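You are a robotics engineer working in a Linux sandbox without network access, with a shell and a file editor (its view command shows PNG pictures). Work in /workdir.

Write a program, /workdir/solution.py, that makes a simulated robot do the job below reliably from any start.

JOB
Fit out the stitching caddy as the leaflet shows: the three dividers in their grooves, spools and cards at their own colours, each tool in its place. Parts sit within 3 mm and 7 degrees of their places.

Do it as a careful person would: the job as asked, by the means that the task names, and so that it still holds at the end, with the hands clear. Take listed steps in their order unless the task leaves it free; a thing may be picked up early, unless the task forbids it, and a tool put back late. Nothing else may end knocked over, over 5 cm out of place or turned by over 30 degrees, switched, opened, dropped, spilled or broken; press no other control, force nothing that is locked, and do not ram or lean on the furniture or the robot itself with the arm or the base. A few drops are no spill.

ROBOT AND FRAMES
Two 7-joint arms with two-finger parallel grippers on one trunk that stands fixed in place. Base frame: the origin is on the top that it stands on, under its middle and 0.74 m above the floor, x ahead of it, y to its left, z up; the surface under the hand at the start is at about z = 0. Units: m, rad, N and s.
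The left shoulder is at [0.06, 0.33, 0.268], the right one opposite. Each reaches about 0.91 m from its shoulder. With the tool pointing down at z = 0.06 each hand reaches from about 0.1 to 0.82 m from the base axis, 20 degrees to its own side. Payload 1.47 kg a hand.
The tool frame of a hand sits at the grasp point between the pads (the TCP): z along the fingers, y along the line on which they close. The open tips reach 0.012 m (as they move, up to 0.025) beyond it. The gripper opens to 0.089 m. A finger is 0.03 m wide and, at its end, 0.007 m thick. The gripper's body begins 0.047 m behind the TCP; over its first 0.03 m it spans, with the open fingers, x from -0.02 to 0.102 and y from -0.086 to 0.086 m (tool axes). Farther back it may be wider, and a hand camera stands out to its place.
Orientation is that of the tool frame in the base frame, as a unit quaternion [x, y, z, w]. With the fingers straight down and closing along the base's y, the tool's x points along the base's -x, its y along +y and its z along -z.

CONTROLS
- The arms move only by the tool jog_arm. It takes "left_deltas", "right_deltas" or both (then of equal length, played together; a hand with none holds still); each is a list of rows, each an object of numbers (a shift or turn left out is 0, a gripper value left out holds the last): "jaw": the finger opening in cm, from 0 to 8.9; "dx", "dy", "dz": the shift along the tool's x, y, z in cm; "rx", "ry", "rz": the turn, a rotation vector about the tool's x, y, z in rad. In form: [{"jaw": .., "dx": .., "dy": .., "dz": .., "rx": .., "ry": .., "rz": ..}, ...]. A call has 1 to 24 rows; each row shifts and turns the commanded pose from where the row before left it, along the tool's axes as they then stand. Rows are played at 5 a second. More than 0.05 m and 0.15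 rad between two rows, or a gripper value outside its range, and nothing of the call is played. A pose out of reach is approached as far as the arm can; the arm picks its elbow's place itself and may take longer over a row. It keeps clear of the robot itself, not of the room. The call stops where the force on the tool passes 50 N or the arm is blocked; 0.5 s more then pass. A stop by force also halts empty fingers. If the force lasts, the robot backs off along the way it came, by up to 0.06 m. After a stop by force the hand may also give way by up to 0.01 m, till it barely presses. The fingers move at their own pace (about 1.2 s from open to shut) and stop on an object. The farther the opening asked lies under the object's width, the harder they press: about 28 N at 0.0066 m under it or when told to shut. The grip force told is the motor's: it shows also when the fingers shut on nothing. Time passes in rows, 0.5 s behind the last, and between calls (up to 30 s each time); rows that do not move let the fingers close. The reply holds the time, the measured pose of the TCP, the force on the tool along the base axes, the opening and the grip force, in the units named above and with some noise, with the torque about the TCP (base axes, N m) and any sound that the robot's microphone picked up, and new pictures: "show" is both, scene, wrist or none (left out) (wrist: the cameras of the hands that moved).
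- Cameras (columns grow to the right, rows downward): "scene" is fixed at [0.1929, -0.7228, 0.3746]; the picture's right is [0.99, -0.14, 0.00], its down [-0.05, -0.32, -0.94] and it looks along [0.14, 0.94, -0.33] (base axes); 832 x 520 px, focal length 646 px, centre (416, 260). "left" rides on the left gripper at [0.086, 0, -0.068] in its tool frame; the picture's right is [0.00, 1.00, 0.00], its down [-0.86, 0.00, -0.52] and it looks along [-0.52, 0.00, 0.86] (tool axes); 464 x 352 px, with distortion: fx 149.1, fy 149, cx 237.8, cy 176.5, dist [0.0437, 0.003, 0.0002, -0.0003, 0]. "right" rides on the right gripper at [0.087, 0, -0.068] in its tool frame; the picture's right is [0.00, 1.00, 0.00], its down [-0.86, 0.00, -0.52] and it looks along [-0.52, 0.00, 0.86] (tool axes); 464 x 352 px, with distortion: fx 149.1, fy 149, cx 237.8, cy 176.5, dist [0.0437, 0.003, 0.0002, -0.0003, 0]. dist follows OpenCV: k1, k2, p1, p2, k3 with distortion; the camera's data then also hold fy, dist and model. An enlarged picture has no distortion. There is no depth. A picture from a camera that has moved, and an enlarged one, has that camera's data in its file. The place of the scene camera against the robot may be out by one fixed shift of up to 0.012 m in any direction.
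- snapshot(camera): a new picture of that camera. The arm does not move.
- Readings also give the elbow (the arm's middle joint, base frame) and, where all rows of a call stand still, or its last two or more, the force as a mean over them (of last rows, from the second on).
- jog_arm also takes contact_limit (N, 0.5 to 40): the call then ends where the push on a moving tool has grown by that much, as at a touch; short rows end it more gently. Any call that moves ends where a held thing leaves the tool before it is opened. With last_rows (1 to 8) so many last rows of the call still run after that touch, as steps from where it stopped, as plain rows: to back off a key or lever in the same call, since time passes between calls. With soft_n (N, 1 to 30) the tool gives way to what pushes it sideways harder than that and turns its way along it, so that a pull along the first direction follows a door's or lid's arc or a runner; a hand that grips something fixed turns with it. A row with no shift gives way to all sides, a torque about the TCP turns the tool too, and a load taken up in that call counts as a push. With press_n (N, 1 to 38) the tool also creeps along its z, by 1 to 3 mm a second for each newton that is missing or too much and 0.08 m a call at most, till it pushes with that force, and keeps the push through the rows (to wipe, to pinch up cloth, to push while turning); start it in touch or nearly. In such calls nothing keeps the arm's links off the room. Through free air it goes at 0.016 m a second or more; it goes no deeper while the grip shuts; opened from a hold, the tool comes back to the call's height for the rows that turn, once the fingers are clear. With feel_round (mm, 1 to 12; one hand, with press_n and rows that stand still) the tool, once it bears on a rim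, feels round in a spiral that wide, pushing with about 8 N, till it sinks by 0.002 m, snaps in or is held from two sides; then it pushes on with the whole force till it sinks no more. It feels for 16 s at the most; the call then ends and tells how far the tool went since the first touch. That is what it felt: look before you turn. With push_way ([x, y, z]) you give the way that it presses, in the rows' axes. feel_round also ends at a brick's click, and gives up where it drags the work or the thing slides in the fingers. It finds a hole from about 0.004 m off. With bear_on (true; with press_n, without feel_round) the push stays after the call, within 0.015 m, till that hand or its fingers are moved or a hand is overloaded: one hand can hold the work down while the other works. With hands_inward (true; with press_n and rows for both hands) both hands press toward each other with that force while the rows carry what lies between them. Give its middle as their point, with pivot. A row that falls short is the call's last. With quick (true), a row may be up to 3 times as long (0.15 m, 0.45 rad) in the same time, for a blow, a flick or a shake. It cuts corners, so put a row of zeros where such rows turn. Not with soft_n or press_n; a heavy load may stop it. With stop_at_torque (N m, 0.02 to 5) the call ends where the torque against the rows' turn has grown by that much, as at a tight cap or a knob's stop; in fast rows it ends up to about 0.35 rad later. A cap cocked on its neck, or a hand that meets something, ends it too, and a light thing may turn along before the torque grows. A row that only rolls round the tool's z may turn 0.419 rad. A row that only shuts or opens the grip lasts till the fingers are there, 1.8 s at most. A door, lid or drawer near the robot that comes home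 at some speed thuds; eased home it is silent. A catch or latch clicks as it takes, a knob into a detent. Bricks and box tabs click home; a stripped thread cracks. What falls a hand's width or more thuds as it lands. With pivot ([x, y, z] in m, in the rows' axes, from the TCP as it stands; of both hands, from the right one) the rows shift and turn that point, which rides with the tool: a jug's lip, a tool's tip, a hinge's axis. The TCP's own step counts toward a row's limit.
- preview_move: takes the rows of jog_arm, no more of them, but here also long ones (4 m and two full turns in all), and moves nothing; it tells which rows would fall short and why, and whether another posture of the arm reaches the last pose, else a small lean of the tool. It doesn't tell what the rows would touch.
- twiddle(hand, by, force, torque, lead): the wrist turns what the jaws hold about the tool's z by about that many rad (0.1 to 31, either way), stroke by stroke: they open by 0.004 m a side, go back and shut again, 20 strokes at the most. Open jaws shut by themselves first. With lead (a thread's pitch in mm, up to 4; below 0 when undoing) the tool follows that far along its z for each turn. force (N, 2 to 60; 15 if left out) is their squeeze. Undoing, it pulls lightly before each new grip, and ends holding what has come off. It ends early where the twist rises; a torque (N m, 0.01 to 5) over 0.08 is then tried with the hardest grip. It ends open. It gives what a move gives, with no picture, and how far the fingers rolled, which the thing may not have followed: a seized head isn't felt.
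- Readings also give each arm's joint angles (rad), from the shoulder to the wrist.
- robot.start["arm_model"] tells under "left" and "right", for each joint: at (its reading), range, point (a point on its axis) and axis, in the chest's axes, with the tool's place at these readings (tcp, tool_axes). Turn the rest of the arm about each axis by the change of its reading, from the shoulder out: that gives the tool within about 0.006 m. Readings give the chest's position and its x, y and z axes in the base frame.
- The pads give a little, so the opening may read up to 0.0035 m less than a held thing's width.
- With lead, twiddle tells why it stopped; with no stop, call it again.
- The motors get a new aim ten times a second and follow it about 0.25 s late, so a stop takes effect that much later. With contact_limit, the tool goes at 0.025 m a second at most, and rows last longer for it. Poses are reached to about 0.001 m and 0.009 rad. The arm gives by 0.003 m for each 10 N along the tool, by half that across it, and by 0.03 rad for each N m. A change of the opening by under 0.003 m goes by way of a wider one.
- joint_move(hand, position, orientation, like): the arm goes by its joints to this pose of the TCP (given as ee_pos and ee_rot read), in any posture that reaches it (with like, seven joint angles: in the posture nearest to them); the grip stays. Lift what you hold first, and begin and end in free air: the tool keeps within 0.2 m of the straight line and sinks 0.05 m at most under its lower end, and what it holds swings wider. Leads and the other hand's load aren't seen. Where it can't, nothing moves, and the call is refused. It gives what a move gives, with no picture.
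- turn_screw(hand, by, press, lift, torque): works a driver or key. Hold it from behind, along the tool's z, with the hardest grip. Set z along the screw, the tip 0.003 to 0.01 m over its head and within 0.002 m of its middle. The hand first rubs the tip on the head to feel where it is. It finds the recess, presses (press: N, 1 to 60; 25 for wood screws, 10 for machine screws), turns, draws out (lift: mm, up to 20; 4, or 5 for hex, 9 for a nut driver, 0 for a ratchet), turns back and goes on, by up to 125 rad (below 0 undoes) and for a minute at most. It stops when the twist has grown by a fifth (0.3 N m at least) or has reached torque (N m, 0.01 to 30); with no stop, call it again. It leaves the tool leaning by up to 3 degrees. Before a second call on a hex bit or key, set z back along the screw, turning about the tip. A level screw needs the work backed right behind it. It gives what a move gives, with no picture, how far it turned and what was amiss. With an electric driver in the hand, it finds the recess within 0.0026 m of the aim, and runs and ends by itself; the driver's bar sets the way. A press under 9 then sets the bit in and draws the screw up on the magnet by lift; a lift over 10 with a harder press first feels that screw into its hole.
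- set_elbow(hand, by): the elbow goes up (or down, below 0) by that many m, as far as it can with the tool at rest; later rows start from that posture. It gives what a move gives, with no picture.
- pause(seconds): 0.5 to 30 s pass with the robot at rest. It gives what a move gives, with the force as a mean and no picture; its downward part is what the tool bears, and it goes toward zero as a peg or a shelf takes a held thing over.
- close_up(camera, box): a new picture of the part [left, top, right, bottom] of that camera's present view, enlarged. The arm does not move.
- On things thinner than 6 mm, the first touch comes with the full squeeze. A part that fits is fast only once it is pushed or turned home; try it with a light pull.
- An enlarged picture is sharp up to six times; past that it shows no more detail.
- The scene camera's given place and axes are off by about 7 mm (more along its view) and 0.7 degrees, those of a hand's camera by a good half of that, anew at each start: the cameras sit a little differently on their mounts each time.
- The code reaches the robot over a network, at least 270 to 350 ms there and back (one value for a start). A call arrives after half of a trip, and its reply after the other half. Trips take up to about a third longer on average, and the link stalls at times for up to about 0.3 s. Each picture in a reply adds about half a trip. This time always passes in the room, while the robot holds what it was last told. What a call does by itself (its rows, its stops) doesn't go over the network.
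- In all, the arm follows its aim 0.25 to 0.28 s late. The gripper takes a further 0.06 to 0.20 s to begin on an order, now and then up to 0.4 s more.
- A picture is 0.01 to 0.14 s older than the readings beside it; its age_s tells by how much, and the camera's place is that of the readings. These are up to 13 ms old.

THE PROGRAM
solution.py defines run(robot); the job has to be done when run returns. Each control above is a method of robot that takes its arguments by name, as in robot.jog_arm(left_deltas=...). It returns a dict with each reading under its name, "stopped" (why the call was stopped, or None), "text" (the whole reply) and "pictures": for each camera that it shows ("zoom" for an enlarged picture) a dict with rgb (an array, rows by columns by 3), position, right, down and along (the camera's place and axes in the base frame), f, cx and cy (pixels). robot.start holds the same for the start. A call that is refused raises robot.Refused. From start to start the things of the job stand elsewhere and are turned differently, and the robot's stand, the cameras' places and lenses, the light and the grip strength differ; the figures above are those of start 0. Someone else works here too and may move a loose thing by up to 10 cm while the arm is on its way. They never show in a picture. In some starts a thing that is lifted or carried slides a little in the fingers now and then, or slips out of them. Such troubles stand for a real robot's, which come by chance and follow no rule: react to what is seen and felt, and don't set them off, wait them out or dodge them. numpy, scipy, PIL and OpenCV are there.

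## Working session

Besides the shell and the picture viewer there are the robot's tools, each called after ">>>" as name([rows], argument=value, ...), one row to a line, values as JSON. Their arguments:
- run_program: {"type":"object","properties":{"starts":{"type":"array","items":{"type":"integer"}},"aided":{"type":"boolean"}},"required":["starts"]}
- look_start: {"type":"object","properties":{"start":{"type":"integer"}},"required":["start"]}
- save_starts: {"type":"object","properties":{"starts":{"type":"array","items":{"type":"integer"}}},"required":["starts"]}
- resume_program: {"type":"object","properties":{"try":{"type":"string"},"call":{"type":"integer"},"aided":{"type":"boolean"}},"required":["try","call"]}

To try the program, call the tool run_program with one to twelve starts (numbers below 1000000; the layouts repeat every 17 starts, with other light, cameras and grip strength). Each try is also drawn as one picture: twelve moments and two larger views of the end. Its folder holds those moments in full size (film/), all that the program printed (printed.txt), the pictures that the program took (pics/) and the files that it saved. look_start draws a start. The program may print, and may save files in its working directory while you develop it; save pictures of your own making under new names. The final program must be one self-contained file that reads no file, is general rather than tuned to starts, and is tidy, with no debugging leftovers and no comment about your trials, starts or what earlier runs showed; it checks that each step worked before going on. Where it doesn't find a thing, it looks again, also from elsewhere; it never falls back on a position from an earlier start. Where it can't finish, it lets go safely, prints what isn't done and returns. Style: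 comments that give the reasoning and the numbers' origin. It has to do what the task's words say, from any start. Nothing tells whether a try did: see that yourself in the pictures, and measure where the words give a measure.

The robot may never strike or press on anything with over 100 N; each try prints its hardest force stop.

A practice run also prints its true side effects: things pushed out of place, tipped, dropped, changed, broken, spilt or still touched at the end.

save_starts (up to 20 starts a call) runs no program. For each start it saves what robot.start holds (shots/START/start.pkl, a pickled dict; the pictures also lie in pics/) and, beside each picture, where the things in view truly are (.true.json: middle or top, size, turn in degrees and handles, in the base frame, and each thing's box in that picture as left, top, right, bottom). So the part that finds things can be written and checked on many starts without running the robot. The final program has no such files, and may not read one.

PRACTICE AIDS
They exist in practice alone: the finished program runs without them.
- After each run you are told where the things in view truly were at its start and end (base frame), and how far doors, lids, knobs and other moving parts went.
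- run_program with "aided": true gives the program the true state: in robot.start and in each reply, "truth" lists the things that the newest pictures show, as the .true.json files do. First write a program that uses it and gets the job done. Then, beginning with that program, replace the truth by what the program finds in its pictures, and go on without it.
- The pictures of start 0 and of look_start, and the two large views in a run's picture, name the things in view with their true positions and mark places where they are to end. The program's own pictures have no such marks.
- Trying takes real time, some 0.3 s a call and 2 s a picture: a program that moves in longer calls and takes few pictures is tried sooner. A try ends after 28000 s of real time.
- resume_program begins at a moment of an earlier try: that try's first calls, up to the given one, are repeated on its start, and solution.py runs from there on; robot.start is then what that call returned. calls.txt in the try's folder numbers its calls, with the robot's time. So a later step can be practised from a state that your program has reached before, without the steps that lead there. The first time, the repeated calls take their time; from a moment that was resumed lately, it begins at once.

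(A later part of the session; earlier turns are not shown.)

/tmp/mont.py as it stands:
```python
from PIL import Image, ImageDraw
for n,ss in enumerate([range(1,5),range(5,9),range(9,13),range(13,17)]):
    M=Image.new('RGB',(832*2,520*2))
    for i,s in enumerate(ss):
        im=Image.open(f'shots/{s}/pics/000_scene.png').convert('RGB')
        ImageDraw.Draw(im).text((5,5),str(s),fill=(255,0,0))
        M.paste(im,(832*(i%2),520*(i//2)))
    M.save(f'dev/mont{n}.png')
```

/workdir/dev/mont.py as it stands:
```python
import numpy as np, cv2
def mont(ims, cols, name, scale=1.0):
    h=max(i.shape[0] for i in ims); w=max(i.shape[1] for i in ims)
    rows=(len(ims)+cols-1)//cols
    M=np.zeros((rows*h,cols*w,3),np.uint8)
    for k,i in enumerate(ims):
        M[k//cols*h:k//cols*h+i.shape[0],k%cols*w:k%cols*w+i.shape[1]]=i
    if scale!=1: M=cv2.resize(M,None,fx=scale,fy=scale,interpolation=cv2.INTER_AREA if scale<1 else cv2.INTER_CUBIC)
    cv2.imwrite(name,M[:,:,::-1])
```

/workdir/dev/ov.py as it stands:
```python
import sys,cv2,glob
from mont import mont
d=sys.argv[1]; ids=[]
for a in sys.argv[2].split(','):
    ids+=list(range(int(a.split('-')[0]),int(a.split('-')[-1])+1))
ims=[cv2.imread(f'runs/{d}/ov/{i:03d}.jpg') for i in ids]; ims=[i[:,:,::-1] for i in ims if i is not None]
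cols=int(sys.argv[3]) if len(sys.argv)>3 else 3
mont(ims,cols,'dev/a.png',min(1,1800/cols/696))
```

```bash
cd /workdir; cat src/50_search.py; cat dev/lg.sh dev/sumlog.py dev/t_fall.py dev/res.py
```

```text
# ---------------------------------------------------------------------------
# Finding a thing by its colours: many poses are tried at once.
# ---------------------------------------------------------------------------

GOOD_FIT = 0.78       # of a thing in its true pose some 0.9 of the edges fit, in a false one under 0.6

Finding = collections.namedtuple("Finding", "merit share pose")
merit_of, share_of = operator.attrgetter("merit"), operator.attrgetter("share")


def table_tone(views):
    """The tone of the pale blue table: the commonest one near where it usually lies."""
    tones = np.vstack([view.tone[::6, ::6].reshape(-1, 3) for view in views])
    tones = tones[(np.hypot(tones[:, 0] + 0.09, tones[:, 1] - 0.04) < 0.13) & (tones[:, 2] > 4.6)]
    crowd = cKDTree(tones[::8, :2]).query_ball_point(tones[::40, :2], 0.015, return_length=True)
    near = np.linalg.norm(tones[:, :2] - tones[::40][crowd.argmax(), :2], axis=1) < 0.02
    return np.median(tones[near], 0)


def colour_score(views, shape, poses, doubt=0.3):
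    """For each pose, from 0 to 1: how far the shape's colours are where it would be, and
    are not just outside it. doubt is how many blank views count against all of them."""
    total, weight = np.zeros(len(poses)), np.full(len(poses), doubt)
    for view in views:
        to_camera = inverse(view.pose) @ poses
        centres = to_camera[:, :3, :3] @ shape.middle + to_camera[:, :3, 3]
        margin = shape.size / 2 * view.focal / np.maximum(centres[:, 2:], 0.05)
        near = (np.abs(view.pixels(centres)[0] - view.size / 2) < view.size / 2 + margin).all(1)
        if not near.any():
            continue
        to_camera = to_camera[near]
        sight = np.einsum("nij,ni->nj", to_camera[:, :3, :3], -unit(centres[near])).astype(np.float32)

        def sample(points, weights, colour):
            evidence, seen = view.sample(to_camera, points, colour)
            return np.array([(weights * seen * evidence).sum(1), (weights * seen).sum(1), weights.sum(1)])

        on = off = 0
        for colour, (points, normals, halo, ways) in shape.swatches.items():
            on = on + sample(points, np.maximum(sight @ normals.T, 0), colour)
            if len(halo):
                off = off + sample(halo, np.abs(sight @ ways.T) < 0.35, colour)
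        share = on[1] / (on[2] + 1e-6)
        # The leaflets and the arms have the tone of steel. Their borders must score nothing.
        spill = (off[0] * (2 if "steel" in shape.swatches else 1) + 0.1) / (off[1] + 1)
        total[near] += share * (on[0] / (on[1] + 1e-6) - spill)
        weight[near] += share
    return total / weight


def jostle(shape, start, spread, count, chance):
    """Poses strewn round a start. spread: shifts along the shape's axes, turns about its middle."""
    steps = chance.normal(size=(count, 6)) * spread
    moves = np.tile(np.eye(4), (count, 1, 1))
    moves[:, :3, :3] = turn(steps[:, 3:])
    moves[:, :3, 3] = shape.middle + steps[:, :3] - moves[:, :3, :3] @ shape.middle
    return start @ moves


def polish(views, shape, start, spread, chance):
    """The pose near a start at which the colours fit best."""
    for k in range(4):
        poses = jostle(shape, start, np.multiply(spread, 0.55 ** k), 40 * np.count_nonzero(spread), chance)
        poses[0] = start
        start = poses[colour_score(views, shape, poses, doubt=0.05).argmax()]
    return start


def doubts_of(thing, where, shift):
    """How far a thing may be off this pose. One that stands on the table can only slide and turn."""
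    angle = 2 * shift / thing.shape.size
    free = tilt_of(where) > 1e-3 or abs(where[2, 3]) > 1e-4
    return np.array([shift, shift, shift * free, angle * free, angle * free, angle * (thing.period > 0)])


def lock_on(views, thing, doubt, others=(), tries=4):
    """Fit a thing's edges from its present pose; where few of them fit, try again from other
    poses near by. Returns the share of edges that fit."""
    chance = np.random.default_rng(0)
    start, best = thing.pose, (-1.0, thing.pose)
    first_reach = min(max(doubt[:3]) / MM, 5.0, thing.shape.size / MM / 10)
    for k in range(tries):
        if k:
            guess = jostle(thing.shape, start, np.multiply(doubt, 0.5 * (k > 1)), 1, chance)[0]
            thing.pose = polish(views, thing.shape, guess, doubt, chance)
        share = fit(views, [thing], {thing: doubt}, np.geomspace(max(first_reach, 1), 0.7, 6), others)
        best = max(best, (share, thing.pose), key=lambda entry: entry[0])
        if share > GOOD_FIT:
            break
        thing.pose = start
    share, thing.pose = best
    return share


def edges_met(views, thing, others):
    """The plain share of a thing's edges that the pictures show just where it is thought to be."""
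    return fit(views, [thing], {thing: np.zeros(6)}, [0.7], others)


def assess(views, thing, start, doubt, others, tries=1):
    """What the pictures make of the guess that a thing has this pose."""
    trial = Body(thing.shape, start)
    near = [view for view in views if view.project(carry(start, thing.shape.corners))[1].any()]
    share = lock_on(near, trial, doubt, others, tries)
    if carry(trial.pose, thing.shape.corners)[:, 2].min() < -0.004:    # sunk into the table
        share = 0.0
    return Finding(share * colour_score(views, thing.shape, trial.pose[None])[0], share, trial.pose)


def grid_step(thing):
    return max(thing.shape.size / 25, 0.004)


def likeliest(views, thing, poses, others, count):
    """Of many rough poses, the few that suit the colours best; then their edges have to fit as well."""
    shape, chance, found = thing.shape, np.random.default_rng(0), []
    if not len(poses):
        return found
    scores = np.concatenate([colour_score(views, shape, some) for some in batches(poses, 3000)])
    middles = poses[:, :3, :3] @ shape.middle + poses[:, :3, 3]
    while len(found) < count and scores.max() > 0.07:
        best = scores.argmax()
        agreement = (poses[:, :3, :3] * poses[best, :3, :3]).sum(1)
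        alike = (agreement[:, 2] > 0.9) & ((np.abs(agreement[:, 1]) > 0.9) | (thing.period == 0))
        scores[alike & (np.linalg.norm(middles - middles[best], axis=1) < min(shape.size / 2, 0.03))] = 0
        doubt = doubts_of(thing, poses[best], grid_step(thing))
        found.append(assess(views, thing, polish(views, shape, poses[best], doubt, chance), doubt, others))
    return found


def yaws_for(thing, period):
    """Turns about the vertical, in steps that move a thing's ends by 12 mm at most."""
    count = max(1, round(period / min(0.35, 0.025 / thing.shape.size)))
    return turn(np.outer(np.arange(count) * period / count, UP))


def standing_poses(views, thing, allowed):
    """Rough poses of a thing that stands on the table: each patch of its key colour, at every turn."""
    key, cell, spots = thing.shape.swatches[thing.key][0].mean(0), grid_step(thing), []
    for view in views:
        rows, columns = np.nonzero((view.evidence(thing.key)[::3, ::3] > 150) & (view.depth[::3, ::3] > 0))
        rays, eye = view.rays(np.column_stack([columns, rows]) * 3.0), view.pose[:3, 3]
        rays = rays[rays[:, 2] < -0.3]
        spots.append(eye + rays * (key[2] - eye[2]) / rays[:, 2:])
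    spots = np.unique(np.round(np.vstack(spots)[:, :2] / cell), axis=0) * cell
    turned = np.array([pose(-axes @ key * (1, 1, 0), axes) for axes in yaws_for(thing, thing.period)])
    poses = np.tile(turned, (np.count_nonzero(allowed(spots)), 1, 1, 1))
    poses[..., :2, 3] += spots[allowed(spots), None]
    return poses.reshape(-1, 4, 4)


class Relief:
    """How high things stand over each 2 mm square of the table."""

    CELL, COUNT = 0.002, 1400

    def __init__(self, things, margin=0.0):
        heights = np.zeros((self.COUNT, self.COUNT), np.float32)
        hulls = [carry(thing.pose, hull) for thing in things for hull in thing.shape.hulls]
        for hull in sorted(hulls, key=lambda hull: hull[:, 2].max()):
            cv2.fillConvexPoly(heights, cv2.convexHull(self.cells(hull) + self.COUNT // 2), hull[:, 2].max())
        self.heights = cv2.dilate(heights, np.ones((2 * round(margin / self.CELL) + 1,) * 2, np.uint8)).ravel()

    def cells(self, points):
        return np.round(points[..., :2] / self.CELL).astype(np.int32)

    def index(self, points):
        return self.cells(points) @ np.array([1, self.COUNT], np.int32)

    def at(self, index):
        return self.heights.take(index + (self.COUNT + 1) * (self.COUNT // 2), mode="clip")


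def fallen_poses(views, part, allowed, relief):
    """Rough poses of a part that has come to rest anyhow, on the table or on other things."""
    shape, cell = part.shape, grid_step(part)
    # Over which spots does something of its key colour show, from all sides?
    grid = np.moveaxis(np.mgrid[-0.1:0.7:cell, -0.9:0.9:cell], 0, -1)
    chosen = allowed(grid.reshape(-1, 2)).reshape(grid.shape[:2])
    spots = grid[chosen]
    columns, heights = np.tile(np.eye(4), (len(spots), 1, 1)), np.outer(np.arange(0.004, 0.07, 0.008), UP)
    columns[:, :2, 3] = spots
    votes, count = 0, 0.7
    for view in views:
        samples = [view.sample(inverse(view.pose) @ some, heights, part.key) for some in batches(columns, 30000)]
        evidence, seen = map(np.vstack, zip(*samples))
        votes, count = votes + evidence * seen, count + seen
    # A patch that is much wider than the part is something else.
    chart = np.zeros(chosen.shape)
    chart[chosen] = (votes / count).max(1)
    votes = white_tophat(chart, round(1.5 * shape.size / cell) + 3)[chosen]
    spots = spots[[k for k in np.argsort(-votes)[:250] if votes[k] > 0.15]]
    # There it is lowered, at every turn and tilt, till it touches. It can rest only
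    # where no tilt near by lets its middle sink lower.
    rolls = np.arange(7 if part.reversible else 13) * math.pi / 12
    pitches = np.arange(-4, 5) * min(0.26, 0.016 / shape.size) if part.period else [0]
    tilts = np.array([[turn([0, pitch, 0]) @ turn([roll, 0, 0]) for roll in rolls] for pitch in pitches])
    turns = yaws_for(part, 2 * math.pi)[:, None, None] @ tilts
    key = shape.swatches[part.key][0].mean(0)
    probes = (shape.cloud[::len(shape.cloud) // 110] - key) @ turns.swapaxes(-1, -2)
    offsets, hang, poses = relief.index(probes), probes[..., 2].astype(np.float32), [np.zeros((0, 4, 4))]
    for spot in spots:
        height = (relief.at(relief.index(spot) + offsets) - hang).max(-1)
        level = height + (turns @ (shape.middle - key))[..., 2]
        rests = (level <= minimum_filter(level, (1, 3, 3), mode="nearest")) & (height < 0.08)
        found = np.tile(np.eye(4), (np.count_nonzero(rests), 1, 1))
        found[:, :3, :3] = turns[rests]
        found[:, :3, 3] = (*spot, 0) + np.outer(height[rests], UP) - turns[rests] @ key
        poses.append(found)
    return np.vstack(poses)
#!/bin/bash
# log lines of a run from call a to call b, shortened
awk -F'[][]' -v a=$2 -v b=$3 '$2>=a && $2<=b' /workdir/runs/$1/log.txt | grep -v "^\[[0-9]*\] joi\|SITS\|^\[[0-9]*\]    TEXT" | sed "s/stopped in row.*the force.*//; s/{'contact_limit': \([0-9]*\)}/c\1/; s/ q7 [-0-9.]*//; s/ t [0-9.]* / /; s/, /,/g; s/ col=[-0-9.]*//" | cut -c1-${4:-190}
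import sys,re,glob
# one line a part: fits (q), entries, prints
for d in sys.argv[1:]:
  for f in sorted(glob.glob(f'runs/{d}*/log.txt')):
    print('##',f.split('/')[1]); line=''
    for l in open(f):
        n=l[:l.find(']')+1]
        if '=====' in l: 
            if line: print(line)
            line=n+' '.join(l.split()[2:-2])+':'
        elif 'PLAN' in l: line+=' '+re.search(r'(left|right|none) [\d.]+ \w+',l).group(0)
        elif 'fit#' in l and line:
            m=re.search(r'fit#(\d+) (.*) q=([-\d.]+)',l); line+=(' c' if m[2]=='caddy' else ' #'+m[1]+':')+m[3][-2:]
        elif 'lined' in l: line+=' L'+re.search(r'lined \[([^,]*, [^,]*)',l)[1].replace(' ','')
        elif 'STOP' in l: line+=' S('+re.search(r', ([-\d.]+)\] F',l)[1]+')'
        elif 'press_n' in l: line+=' W'
        elif 'SITS' in l: line+=' '+'/'.join(l.split()[-3:])
        elif '  search' in l and line: line+=' ?'
        elif 'PRINT' in l: line+=' >'+l.split('PRINT')[1].split(':',1)[-1].strip()[:48]
        elif 'END' in l or 'Error' in l: line+=' '+l.strip()
    print(line)
from lib import *
def truth_of(R,s,kind):
    out={}
    for d in s['views']:
        for t in R.rec[d['idx']][2].get('truth') or []:
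            if kind in t['name'] and 'centre' in t: out[tuple(np.round(t['centre'],3))]=t
    return list(out.values())
def setup(R,s):
    job=R.job(st={**s['state'],'views':None,'air':None}); sc=job.scene
    if 'index' in s: part=sc.parts[s['index']]
    else: part=next((p for p in sc.parts if p.name==s['name'] and p.lost),None) or next(p for p in sc.parts if p.name==s['name'] and not p.seated)
    part.lost=True
    views=[R.view(d,sc.hands[R.rec[d['idx']][1]['camera']].camera) for d in s['views']]
    return job,sc,part,views
if __name__=='__main__':
    name=sys.argv[1]; R=Run(name); S=pickle.load(open(f'runs/{name}/searches.pkl','rb'))
    ks=[int(x) for x in sys.argv[2].split(',')] if len(sys.argv)>2 else None
    seen=collections.Counter(); ims=[]
    for k,s in enumerate(S):
        if ks is not None and k not in ks: continue
        if ks is None:
            if s['n']<70 and 'index' not in s or s['name']=='caddy': continue
            key=(s['name'],len(s['views'])>5,s['n']//500); seen[key]+=1
            if seen[key]>1: continue
        job,sc,part,views=setup(R,s); t=time.time()
        allowed=sc.within_reach
        if len(views)<6:
            c=carry(s['found'][0][2],part.shape.middle) if s['found'] else part.middle; allowed=lambda sp:np.linalg.norm(sp-c[:2],axis=1)<part.shape.size/2+0.015
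        r=sc.findings(part,views,allowed); tr=truth_of(R,s,{'spool':'spool','card':'card'}.get(part.name.split()[-1],part.name))
        def show(f):
            m=carry(f.pose,part.shape.middle); t=min(tr,key=lambda t:np.linalg.norm(t['centre']-m),default=None)
            return f"{f.merit:.2f}/{f.share:.2f} {np.round(m*1000).astype(int).tolist()} t{math.degrees(tilt_of(f.pose)):.0f}"+(f" (off {np.linalg.norm(t['centre']-m)*1000:.1f} t{t['tilt']:.0f})" if t else '')
        print(name,k,s['n'],part.name,len(views),f'{time.time()-t:.0f}s',' | '.join(map(show,r[:3])),flush=True)
        if ks is not None and r:
            b=Body(part.shape,r[0].pose); vs=[v for v in views if v.project(carry(b.pose,part.shape.middle))[1]] or views
            ims+=[draw(v,[b],sc.known(part),1.5) for v in vs[:3]]
    if ims: mont(ims,3,'dev/a.png',0.8)
"""res.py RUN call [cfg] [script]: build solution.py that takes up the recorded state of that run at the last planning moment <= call."""
import sys,pickle,base64,zlib,subprocess
run,n=sys.argv[1],int(sys.argv[2]); cfg=sys.argv[3] if len(sys.argv)>3 else ''
start,rec=pickle.load(open(f'/workdir/runs/{run}/rec.pkl','rb')); fits,states=pickle.load(open(f'/workdir/runs/{run}/fits.pkl','rb'))
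name,st=[s for s in states if s[1]['n']<=n][-1]
lens={k:{**{a:b for a,b in p.items() if a!='rgb'},'shape':p['rgb'].shape} for k,p in start['pictures'].items()}
subprocess.run(['/workdir/dev/build.sh']+([cfg] if cfg else []))
with open('/workdir/solution.py','a') as f:
    f.write('\nimport base64,zlib\n_B="""'+base64.encodebytes(zlib.compress(pickle.dumps((name,st,lens)))).decode()+'"""\n_RESUME.append(_pk.loads(zlib.decompress(base64.b64decode(_B))))\n')
    if len(sys.argv)>4: f.write(open(sys.argv[4]).read())
print(name,'resume at call',st['n']+st.get('base',0))
```

```bash
cd /workdir; python3 dev/sumlog.py 021_start7 | sed 's/\( #[0-9]*:[0-4][0-9]\)\{2,\}/ ../g' | cut -c1-1200; grep -n "did not get hold" runs/021_start7/log.txt | head -12
```

```text
## 021_start7
[45]short divider: left 2.28 set_in #20:95 #21:90 >let go for practice .. ? #24:21 ? #25:92 left 5.82 hand_over #26:80 #27:82 #28:90 #29:88 c83 #31:88 c78 #33:94 L1.03,0.56 S(72.5) W S(47.0) c85 #35:91 True/0.6/0.2
[151]short divider: left 1.85 set_in #36:90 #37:86 >let go for practice #38:22 #39:81 ? #40:88 ? #41:88 left 1.71 set_in #42:92 #43:93 c84 #45:69 c80 #47:75 L1.56,-0.48 S(75.9) W S(49.2) c87 #49:89 True/0.5/0.1
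[239]teal card: left 0.4 set_in #50:87 #51:87 >let go for practice .. ? .. ? #61:79 left 6.88 hand_over #62:78 #63:75 #64:41 >it is not where it was S(39.4) .. ? .. ? #74:75 left 6.88 hand_over #75:83 #76:80 >the fingers did not get hold of it .. ? .. ? #86:77 left 7.36 hand_over #87:89 #88:89 >the fingers did not get hold of it .. ? .. ? #98:79 left 7.62 hand_over #99:00 #100:59 >the fingers did not get hold of it .. ? .. ? #110:76 left 8.28 hand_over #111:90 #112:88 >the fingers did not get hold of it .. ? .. ? #122:77 left 7.43 hand_over #123:86 #124:89 >the fingers did not get hold of it .. ? .. ? #134:80 right 8.4 hand_over #135:83 #136:78 #137:83 #138:84 c79 #140:86 c74 #142:83 L-0.01,0.2 S(69.7) c73 #144:84 .. True/0.7/0.2
[643]orange card: left 0.83 set_in #147:23 >it is not where it was .. ? ? #154:75 left 5.65 hand_over #155:85 #156:86 >let go for practice .. ? ? #163:77 left 5.52 hand_over #164:80 #165:86 >the fingers did not get hold of it .. ? ? #172:82 left 6.4 hand_over #173:82 #174:86 >the fingers did not get hold of it .. ? ? #181:78 left 6.5 hand_over #182:81 #183:82 >the fingers did not get hold of it .. ? ? #190:82 left 6.54 hand_over #191:81 #192:84 >the fingers did not get hold of it .. ? ? #199:81 left 7.13 hand_over #200:81 #201:85 #202:78 #203:83 c87 #205:87 c84 #207:83 L0.71,0.96 S(76.0) W S(68.0) c83 #209:79 #210:52 #211:34 True/0.5/0.3
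[985]purple card: left 0.04 set_in #212:87 #213:87 >let go for practice [1001] END cpu 276 MB 329
346:[368] PRINT teal card: the fingers did not get hold of it
387:[417] PRINT teal card: the fingers did not get hold of it
428:[466] PRINT teal card: the fingers did not get hold of it
469:[515] PRINT teal card: the fingers did not get hold of it
510:[564] PRINT teal card: the fingers did not get hold of it
676:[750] PRINT orange card: the fingers did not get hold of it
715:[800] PRINT orange card: the fingers did not get hold of it
754:[850] PRINT orange card: the fingers did not get hold of it
793:[900] PRINT orange card: the fingers did not get hold of it
```

```bash
cd /workdir; python3 dev/sumlog.py 021_start10 | sed 's/\( #[0-9]*:[0-4][0-9]\)\{2,\}/ ../g' | cut -c1-1500
```

```text
## 021_start10
[45]short divider: left 0.91 set_in #21:97 #22:96 >let go for practice .. ? #25:58 ? #26:94 none 0 push S(29.0) c92 .. ? #30:43 ? #31:94 none 0 push c94 .. ? #35:43 ? #36:96 none 0 push >no hand can take it where it is
[201]short divider: left 1.33 set_in #37:98 #38:94 >let go for practice .. ? .. ? #43:93 right 6.22 hand_over #44:91 #45:94 #46:95 #47:92 c84 #49:95 c82 #51:88 L0.17,-0.23 S(71.1) W S(45.2) c89 #53:96 True/0.6/0.6
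[301]teal card: right 0.05 set_in #54:90 #55:88 >let go for practice .. ? .. ? #65:67 right 9.15 hand_over #66:85 #67:80 #68:78 #69:84 c86 #71:90 c77 #73:88 L-0.31,-0.23 S(68.2) c84 #75:91 #76:41 #77:92 True/0.4/0.4
[397]orange card: right 0.08 set_in #78:93 #79:93 >let go for practice .. ? ? #86:28 ? #87:28 ? .. ? ? #94:27 ? .. ? #99:28 #100:50 .. #103:52 #104:50 #105:48 ? ? #106:00 ? #107:24 #108:59 #109:58 #110:56 .. ? ? #114:30 ? #115:25 ? #116:24 #117:54 .. ? ? #123:26 ? #124:29 ? #125:30 >it is nowhere to be seen
[682]purple card: right 0.31 set_in #126:95 #127:95 >let go for practice .. ? .. ? #137:85 right 9.39 hand_over #138:83 #139:82 >the fingers did not get hold of it #140:37 #141:50 .. ? .. ? #149:85 right 9.89 hand_over #150:81 #151:74 >the fingers did not get hold of it .. ? .. ? #161:86 right 9.85 hand_over #162:87 #163:81 #164:77 #165:83 c84 #167:89 c77 #169:84 L-0.81,0.17 S(79.7) W S(72.5) W S(72.4) W S(72.2) c88 #171:58 c78 #173:84 c76 #175:75 L0.06,0.14 S(78.8) W S(72.0) c76 #177:90 #178:33 #179:91 True/0.5/0.4
[885]pink card: right 0.34 set_in #180:92 #181:90 >let go for practice .. ? .. ? #191:84 right 8.45 hand_over #192:79 #193:78 #194:83 #195:84 c88 #197:99 c76 #199:64 L0.59,0.23 S(78.9) W S(78.7) W S(78.6) W S(77.6) c88 #201:59 c83 #203:70 c75 #205:80 L1.75,0.48 S(78.8) W S(78.6) W S(78.5) W S(78.3) c89 #207:75 [1001] END cpu 311 MB 362
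```

```bash
cd /workdir; dev/lg.sh 021_start7 345 372 230; echo; dev/lg.sh 021_start7 595 625 230
```

```text
[345] jog l 1  [326.3,114.5,180.8] F [-0.7,0.0,0.3] o 88.9 0.1  
[348] jog l 12  [338.0,117.3,200.6] F [-0.4,1.1,-0.3] o 88.9 0.1  
[351] jog l 12  [337.0,129.4,181.9] F [-0.1,-0.6,0.0] o 88.9 0.1  
[352]   fit#71 trial q=0.13 moved [0.2,0.0,-0.3] rot [1.4,0.9,0.1] 
[352]   fit#72 trial q=0.16 moved [-0.7,-4.4,1.3] rot [-10.0,7.1,1.1] 
[352]   fit#73 trial q=0.22 moved [0.3,1.3,-0.9] rot [1.7,0.5,-0.1] 
[352]   search teal card 3 [(0.36,0.75,[330.0,123.0,14.0],89),(0.36,0.74,[330.0,123.0,14.0],90),(0.33,0.74,[330.0,123.0,14.0],90),(0.33,0.74,[330.0,123.0,14.0],90)] cpu 109 TRUE off [-0.4,1.3,-0.3] tilt 90 yaw -16.0
[352]   fit#74 found q=0.75
[353] jog l 3  [337.1,128.7,201.7] F [0.8,-0.5,0.1] o 88.9 0.0  
[356] PLAN teal card left 6.88 hand_over pick [330.0,108.0,38.0] [-0.69,0.35,-0.89] place [330.0,11.0,202.0] [-0.87,0.42,2.44] z [0.01,-0.01,-1.0] [-0.0,-0.71,-0.71] gap 0.011 w 34.0 gc 1.3 cpu 110
[357] jog l 1  [358.8,127.7,261.1] F [0.8,-0.5,0.1] o 45.3 0.0  
[359] jog l 9  [380.2,107.9,136.5] F [-0.4,0.0,-0.8] o 45.3 0.1  
[360]   fit#75 teal card q=0.83 moved [-0.4,0.9,0.2] rot [0.7,-0.0,0.4] TRUE off [0.0,1.1,0.3] tilt 90 yaw -16.0
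[360]   met 0.82
[361] jog l 4  [329.4,108.1,136.3] F [1.0,1.5,1.2] o 45.3 0.2  
[362] jog l 24 c8 [329.8,108.3,72.9] F [-0.5,0.2,0.2] o 45.3 0.2  
[363] jog l 8 c8 [329.9,108.8,55.3] F [-0.4,0.1,-0.6] o 45.3 0.0  
[364]   fit#76 teal card q=0.80 moved [0.2,-0.8,-0.3] rot [-0.2,-0.0,0.0] TRUE off [-0.1,1.5,-0.5] tilt 90 yaw -16.0
[364]   met 0.78
[365] jog l 9 c3 [330.0,108.3,39.0] F [0.5,0.2,0.2] o 45.3 0.1  
[366] jog l 1  [330.3,108.4,40.4] F [0.3,-1.1,1.9] o 28.0 26.7  
[367] jog l 1  [329.7,108.8,39.1] F [-0.1,0.2,-0.5] o 44.8 0.2  
[368] jog l 3  [330.1,109.2,56.7] F [0.0,0.1,-0.4] o 45.3 0.1  
[368] PRINT teal card: the fingers did not get hold of it
[369] jog l 5  [330.5,109.9,137.0] F [0.4,0.2,0.2] o 45.0 0.1  
[370] jog l 4  [330.9,110.7,201.4] F [0.6,-0.4,-0.1] o 45.0 0.2  

[596] jog l 12  [338.3,130.2,182.1] F [0.1,-0.1,0.5] o 88.8 0.0  
[597]   fit#131 trial q=0.19 moved [3.2,2.0,2.6] rot [8.3,-5.5,-2.1] 
[597]   fit#132 trial q=0.16 moved [2.4,-3.5,5.5] rot [-8.5,-4.5,3.6] 
[597]   fit#133 trial q=0.19 moved [1.6,-2.2,-0.3] rot [-2.1,0.9,-0.9] 
[597]   search teal card 3 [(0.38,0.8,[331.0,123.0,14.0],90),(0.38,0.8,[331.0,123.0,14.0],90),(0.38,0.79,[331.0,123.0,14.0],90),(0.38,0.79,[331.0,123.0,14.0],90)] cpu 203 TRUE off [0.1,1.8,-0.3] tilt 90 yaw 74.0
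[597]   fit#134 found q=0.80
[598] jog l 3  [338.9,129.7,221.6] F [0.7,-0.1,-0.2] o 88.8 0.0  
[602] PLAN teal card right 8.4 hand_over pick [333.0,138.0,37.0] [1.04,0.54,0.39] place [330.0,-11.0,202.0] [0.87,0.42,-2.44] z [0.01,-0.0,-1.0] [0.0,0.71,-0.71] gap 0.011 w 34.0 gc 1.3 cpu 204
[603] jog r 1  [240.6,-17.7,259.8] F [-0.1,-0.5,-0.6] o 44.9 0.2  
[605] jog r 9  [382.5,131.8,134.8] F [0.3,-0.1,-0.2] o 44.9 0.1  
[606]   fit#135 teal card q=0.83 moved [0.6,0.1,-0.9] rot [0.3,0.1,-0.3] TRUE off [0.6,0.8,-0.3] tilt 90 yaw 74.0
[606]   met 0.85
[607] jog r 4  [332.5,139.6,135.8] F [0.4,-0.4,-0.3] o 44.9 0.0  
[608] jog r 24 c8 [332.9,139.5,68.8] F [0.5,-0.1,-0.1] o 44.9 0.0  
[609] jog r 7 c8 [333.3,139.7,53.7] F [0.4,-0.4,0.1] o 44.9 0.1  
[610]   fit#136 teal card q=0.78 moved [0.3,1.1,0.4] rot [0.5,-0.1,0.1] TRUE off [0.9,1.2,0.6] tilt 90 yaw 74.0
[610]   met 0.73
[611] jog r 9 c3 [331.8,138.6,35.9] F [0.7,-0.1,-1.1] o 44.9 0.1  
[612] jog r 1  [331.8,138.6,36.1] F [-0.4,0.9,0.8] o 34.2 27.8  
[613] jog r 7 c12 [331.8,138.1,49.4] F [-0.2,0.1,0.9] o 34.2 28.2  
[614] jog r 24  [336.6,59.7,120.4] F [-0.5,-0.1,-0.9] o 34.2 28.4  
[615] jog r 21  [329.9,-12.5,200.6] F [1.3,-0.7,-0.2] o 34.2 27.7  
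[617] jog l 1  [361.8,330.9,300.4] F [-0.5,-0.8,0.3] o 24.0 0.2  
[619] jog l 8  [330.4,133.9,243.4] F [-0.8,-0.2,0.0] o 24.0 0.0  
[620]   fit#137 teal card q=0.83 moved [-0.2,-2.6,-1.3] rot [-1.0,0.1,-0.9] TRUE off [0.1,1.5,-0.4] tilt 46 yaw 89.0
[620]   met 0.83
[621] jog l 4  [329.2,55.5,244.5] F [-0.7,0.3,-0.2] o 24.0 0.1  
[622] jog l 5 c8 [330.2,56.7,237.5] F [0.1,-0.7,0.3] o 24.0 0.1  
[623]   fit#138 teal card q=0.84 moved [0.4,0.2,0.3] rot [0.2,-0.2,0.2] TRUE off [-0.3,1.2,-0.5] tilt 46 yaw 89.0
[623]   met 0.85
[624] jog l 11 c3 [330.3,40.3,221.8] F [0.1,1.0,0.1] o 24.0 0.0  
[625] jog l 1  [330.3,40.3,221.8] F [-0.5,0.1,-0.4] o 1.8 24.1  
```

```bash
cd /workdir; grep -n "TRUE" runs/021_start7/log.txt | sed -n 1,3p; python3 dev/ov.py 021_start7 74-76,134-137,164,165 3
```

```text
61:[53]   fit#20 short divider q=0.95 col=0.14 moved [-0.1, 0.5, -0.0] rot [0.0, -0.0, -0.1] TRUE off [-0.2, 1.6, -0.0] tilt 0 yaw -90.0
66:[57]   fit#21 short divider q=0.90 col=0.13 moved [0.1, 0.0, -0.0] rot [0.0, -0.0, 0.1] TRUE off [-0.1, 1.5, -0.0] tilt 0 yaw -90.0
83:[83]   search short divider 12 [(0.58, 0.89, [305.0, 336.0, 32.0], 77), (0.4, 0.63, [311.0, 340.0, 34.0], 77), (0.39, 0.62, [305.0, 336.0, 33.0], 98), (0.34, 0.55, [304.0, 336.0, 34.0], 83)] cpu 51 TRUE off [-0.2, 1.3, 0.0] tilt 79 yaw -144.0
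```

View /workdir/dev/a.png

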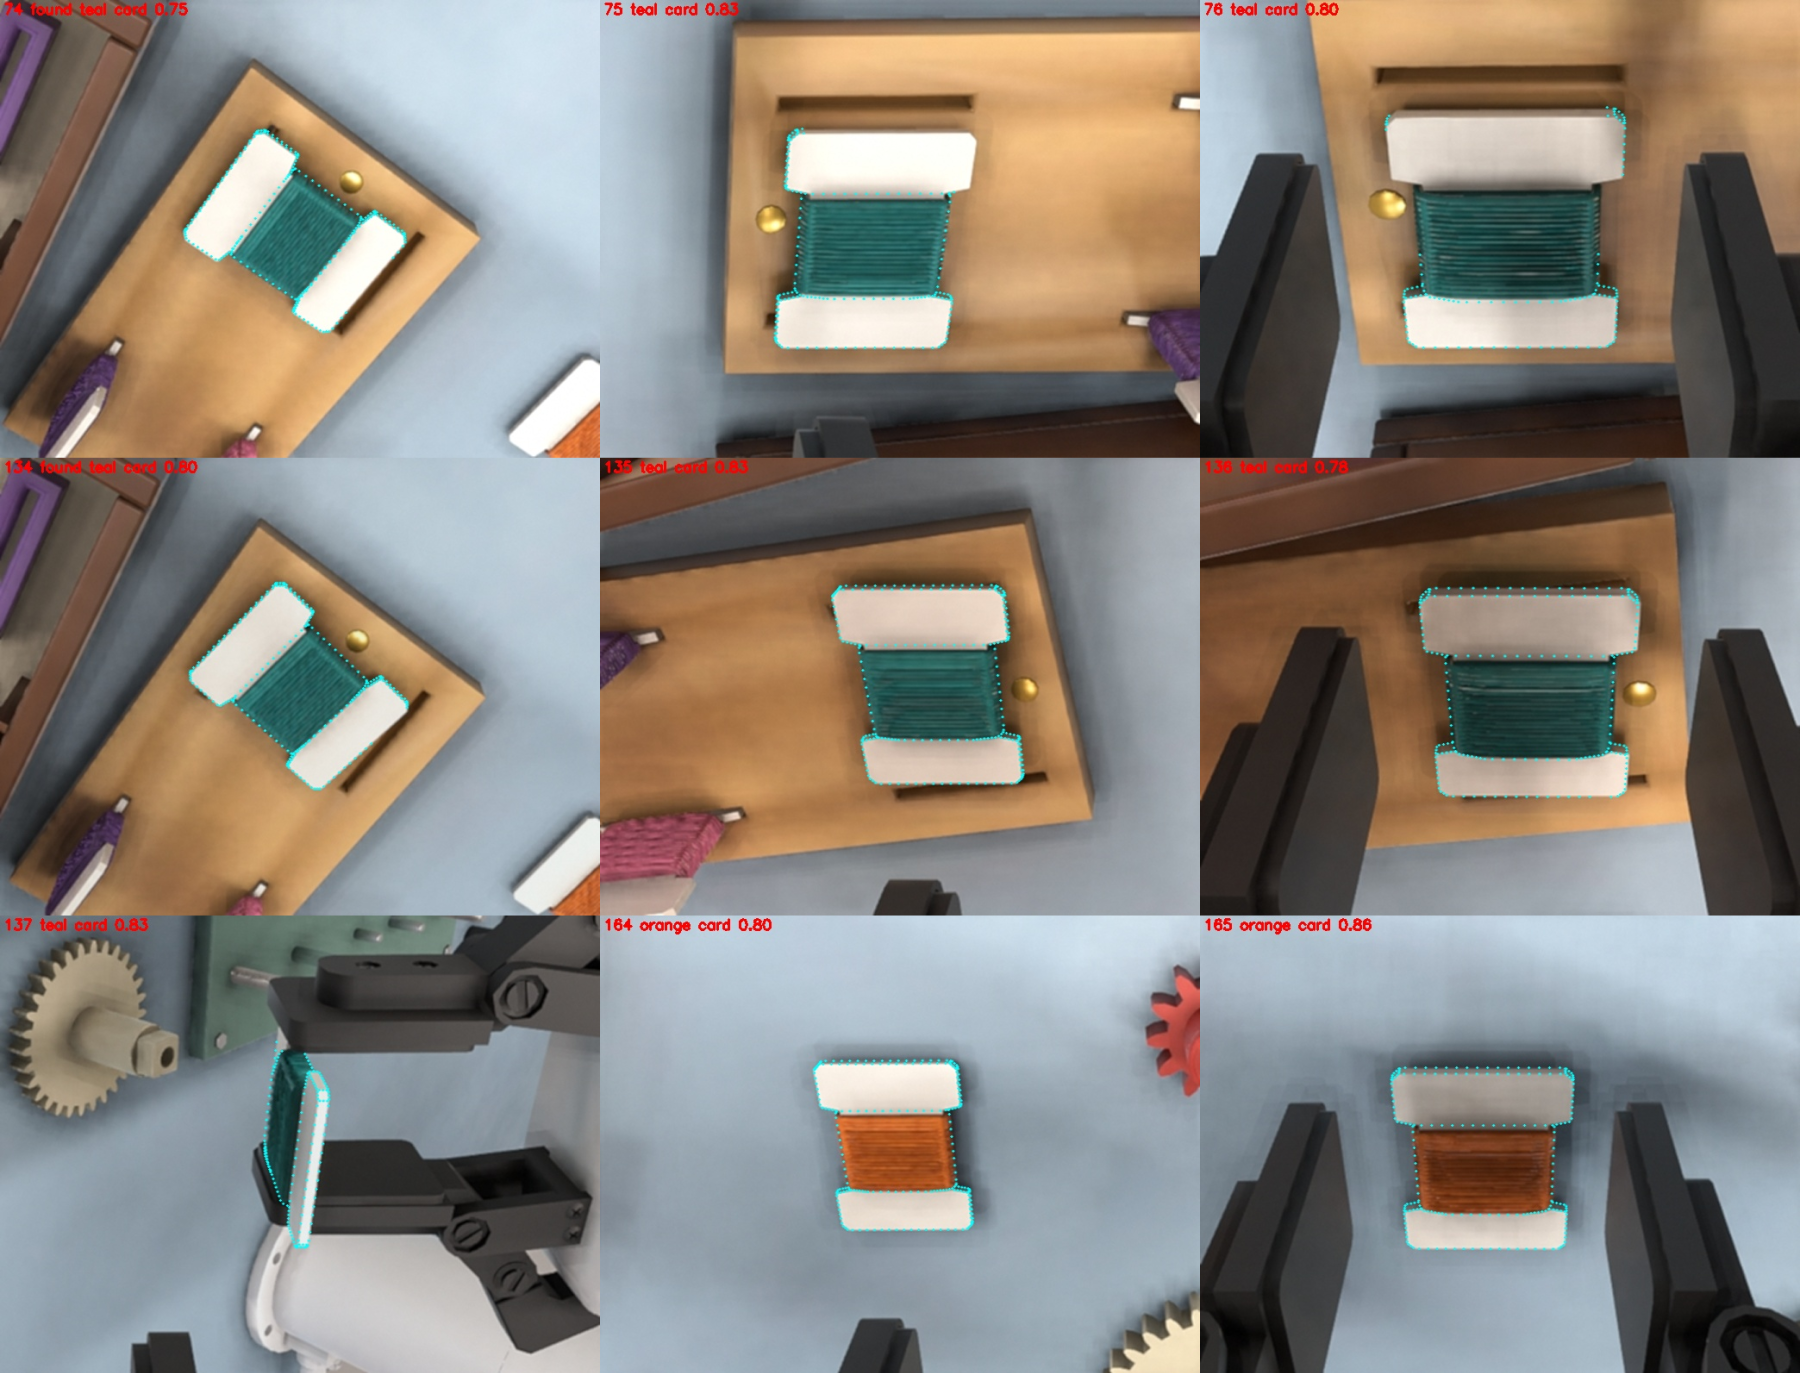

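```bash
cd /workdir; dev/lg.sh 021_start10 60 201 250 | grep -v "fit#.*trial\|jog . 1 \|jog . [0-9]*  \[" ; python3 dev/ov.py 021_start10 26,31,36,86,87,94 3
```

```text
[61] jog l 7 c12 [430.9,113.5,50.7] F [0.2,0.6,-0.8] o 6.2 27.4  
[61] DROP short divider
[62] PRINT short divider: let go for practice
[84]   search short divider 12 [(0.6,0.89,[416.0,104.0,10.0],61),(0.48,0.8,[415.0,104.0,9.0],119),(0.37,0.66,[416.0,104.0,4.0],73),(0.35,0.56,[417.0,104.0,10.0],78)] cpu 54 TRUE off [-1.7,0.4,-0.4] tilt 61 yaw -91.0
[95]   search short divider 3 [(0.64,0.94,[415.0,104.0,10.0],61),(0.58,0.88,[415.0,104.0,10.0],119),(0.47,0.75,[416.0,104.0,7.0],74),(0.29,0.48,[419.0,103.0,8.0],72)] cpu 59 TRUE off [-1.4,0.4,0.4] tilt 61 yaw -91.0
[95]   fit#26 found q=0.94
[95] PLAN short divider none 0 push cpu 62
[95] PUSHES 2 [('right',0.06,[370.0,21.0,24.0],[370.0,29.0,24.0]),('left',0.06,[370.0,21.0,24.0],[370.0,29.0,24.0])] cpu 63
[102] jog r 24 c3 [370.7,21.4,71.3] F [0.2,0.2,0.3] o 59.8 0.0  
[103] jog r 18 c3 [369.8,21.0,29.0] F [0.5,-0.6,1.1] o 59.8 0.4 STOP stopped in row 16 (right hand): the forc 
[104] jog r 24 c8 [369.9,22.0,90.3] F [-0.2,-0.1,-0.4] o 59.8 0.0  
[105] jog r 17 c8 [370.0,21.6,133.7] F [0.4,0.1,0.4] o 59.8 0.0  
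[117]   fit#27 caddy q=0.92 moved [-0.3,0.5,0.0] rot [-0.0,0.0,0.0] TRUE off [-1.1,0.2,0.9] tilt 0 yaw -91.0
[137]   search short divider 12 [(0.63,0.91,[415.0,104.0,10.0],61),(0.55,0.84,[415.0,104.0,9.0],119),(0.25,0.44,[416.0,128.0,13.0],60),(0.21,0.42,[409.0,100.0,16.0],20)] cpu 80 TRUE off [-1.2,0.3,0.4] tilt 61 yaw -90.0
[148]   search short divider 3 [(0.65,0.94,[415.0,104.0,9.0],60),(0.58,0.88,[415.0,104.0,9.0],119),(0.32,0.54,[419.0,104.0,12.0],70),(0.25,0.52,[408.0,103.0,15.0],20)] cpu 85 TRUE off [-1.2,0.4,0.6] tilt 61 yaw -90.0
[148]   fit#31 found q=0.94
[148] PLAN short divider none 0 push cpu 87
[148] PUSHES 24 [('left',0,[385.0,148.0,27.0],[391.0,143.0,27.0]),('left',0,[385.0,148.0,29.0],[391.0,143.0,29.0])] cpu 89
[154] jog l 24 c3 [385.9,150.4,70.7] F [-0.8,0.6,0.3] o 0.0 21.1  
[155] jog l 17 c3 [385.9,150.8,26.9] F [-0.3,-0.1,-0.4] o 0.0 20.8  
[156] jog l 5 c4 [390.6,144.8,27.0] F [-0.4,0.0,0.2] o 0.0 21.2  
[157] jog l 24 c8 [391.3,146.1,91.3] F [-0.4,-0.8,0.0] o 0.0 21.4  
[158] jog l 17 c8 [390.5,145.4,136.2] F [-0.1,-0.2,0.4] o 0.0 20.6  
[170]   fit#32 caddy q=0.94 moved [-0.1,0.0,-0.0] rot [-0.0,0.0,0.0] TRUE off [-1.2,0.1,0.9] tilt 0 yaw -91.0
[190]   search short divider 12 [(0.67,0.94,[416.0,102.0,11.0],56),(0.48,0.72,[416.0,102.0,11.0],123),(0.15,0.35,[409.0,124.0,14.0],21),(0.03,0.43,[430.0,113.0,14.0],0)] cpu 104 TRUE off [-1.3,0.4,-0.7] tilt 57 yaw -90.0
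[201]   search short divider 3 [(0.69,0.96,[416.0,102.0,10.0],57),(0.6,0.87,[416.0,102.0,10.0],123),(0.36,0.6,[419.0,102.0,8.0],101),(0.19,0.41,[409.0,101.0,15.0],18)] cpu 108 TRUE off [-1.4,0.2,0.0] tilt 57 yaw -90.0
[201]   fit#36 found q=0.96
[201] PLAN short divider none 0 push cpu 109
[201] PUSHES 0 [] cpu 110
[201] PRINT short divider: no hand can take it where it is
[201] ===== short divider cpu 110
```

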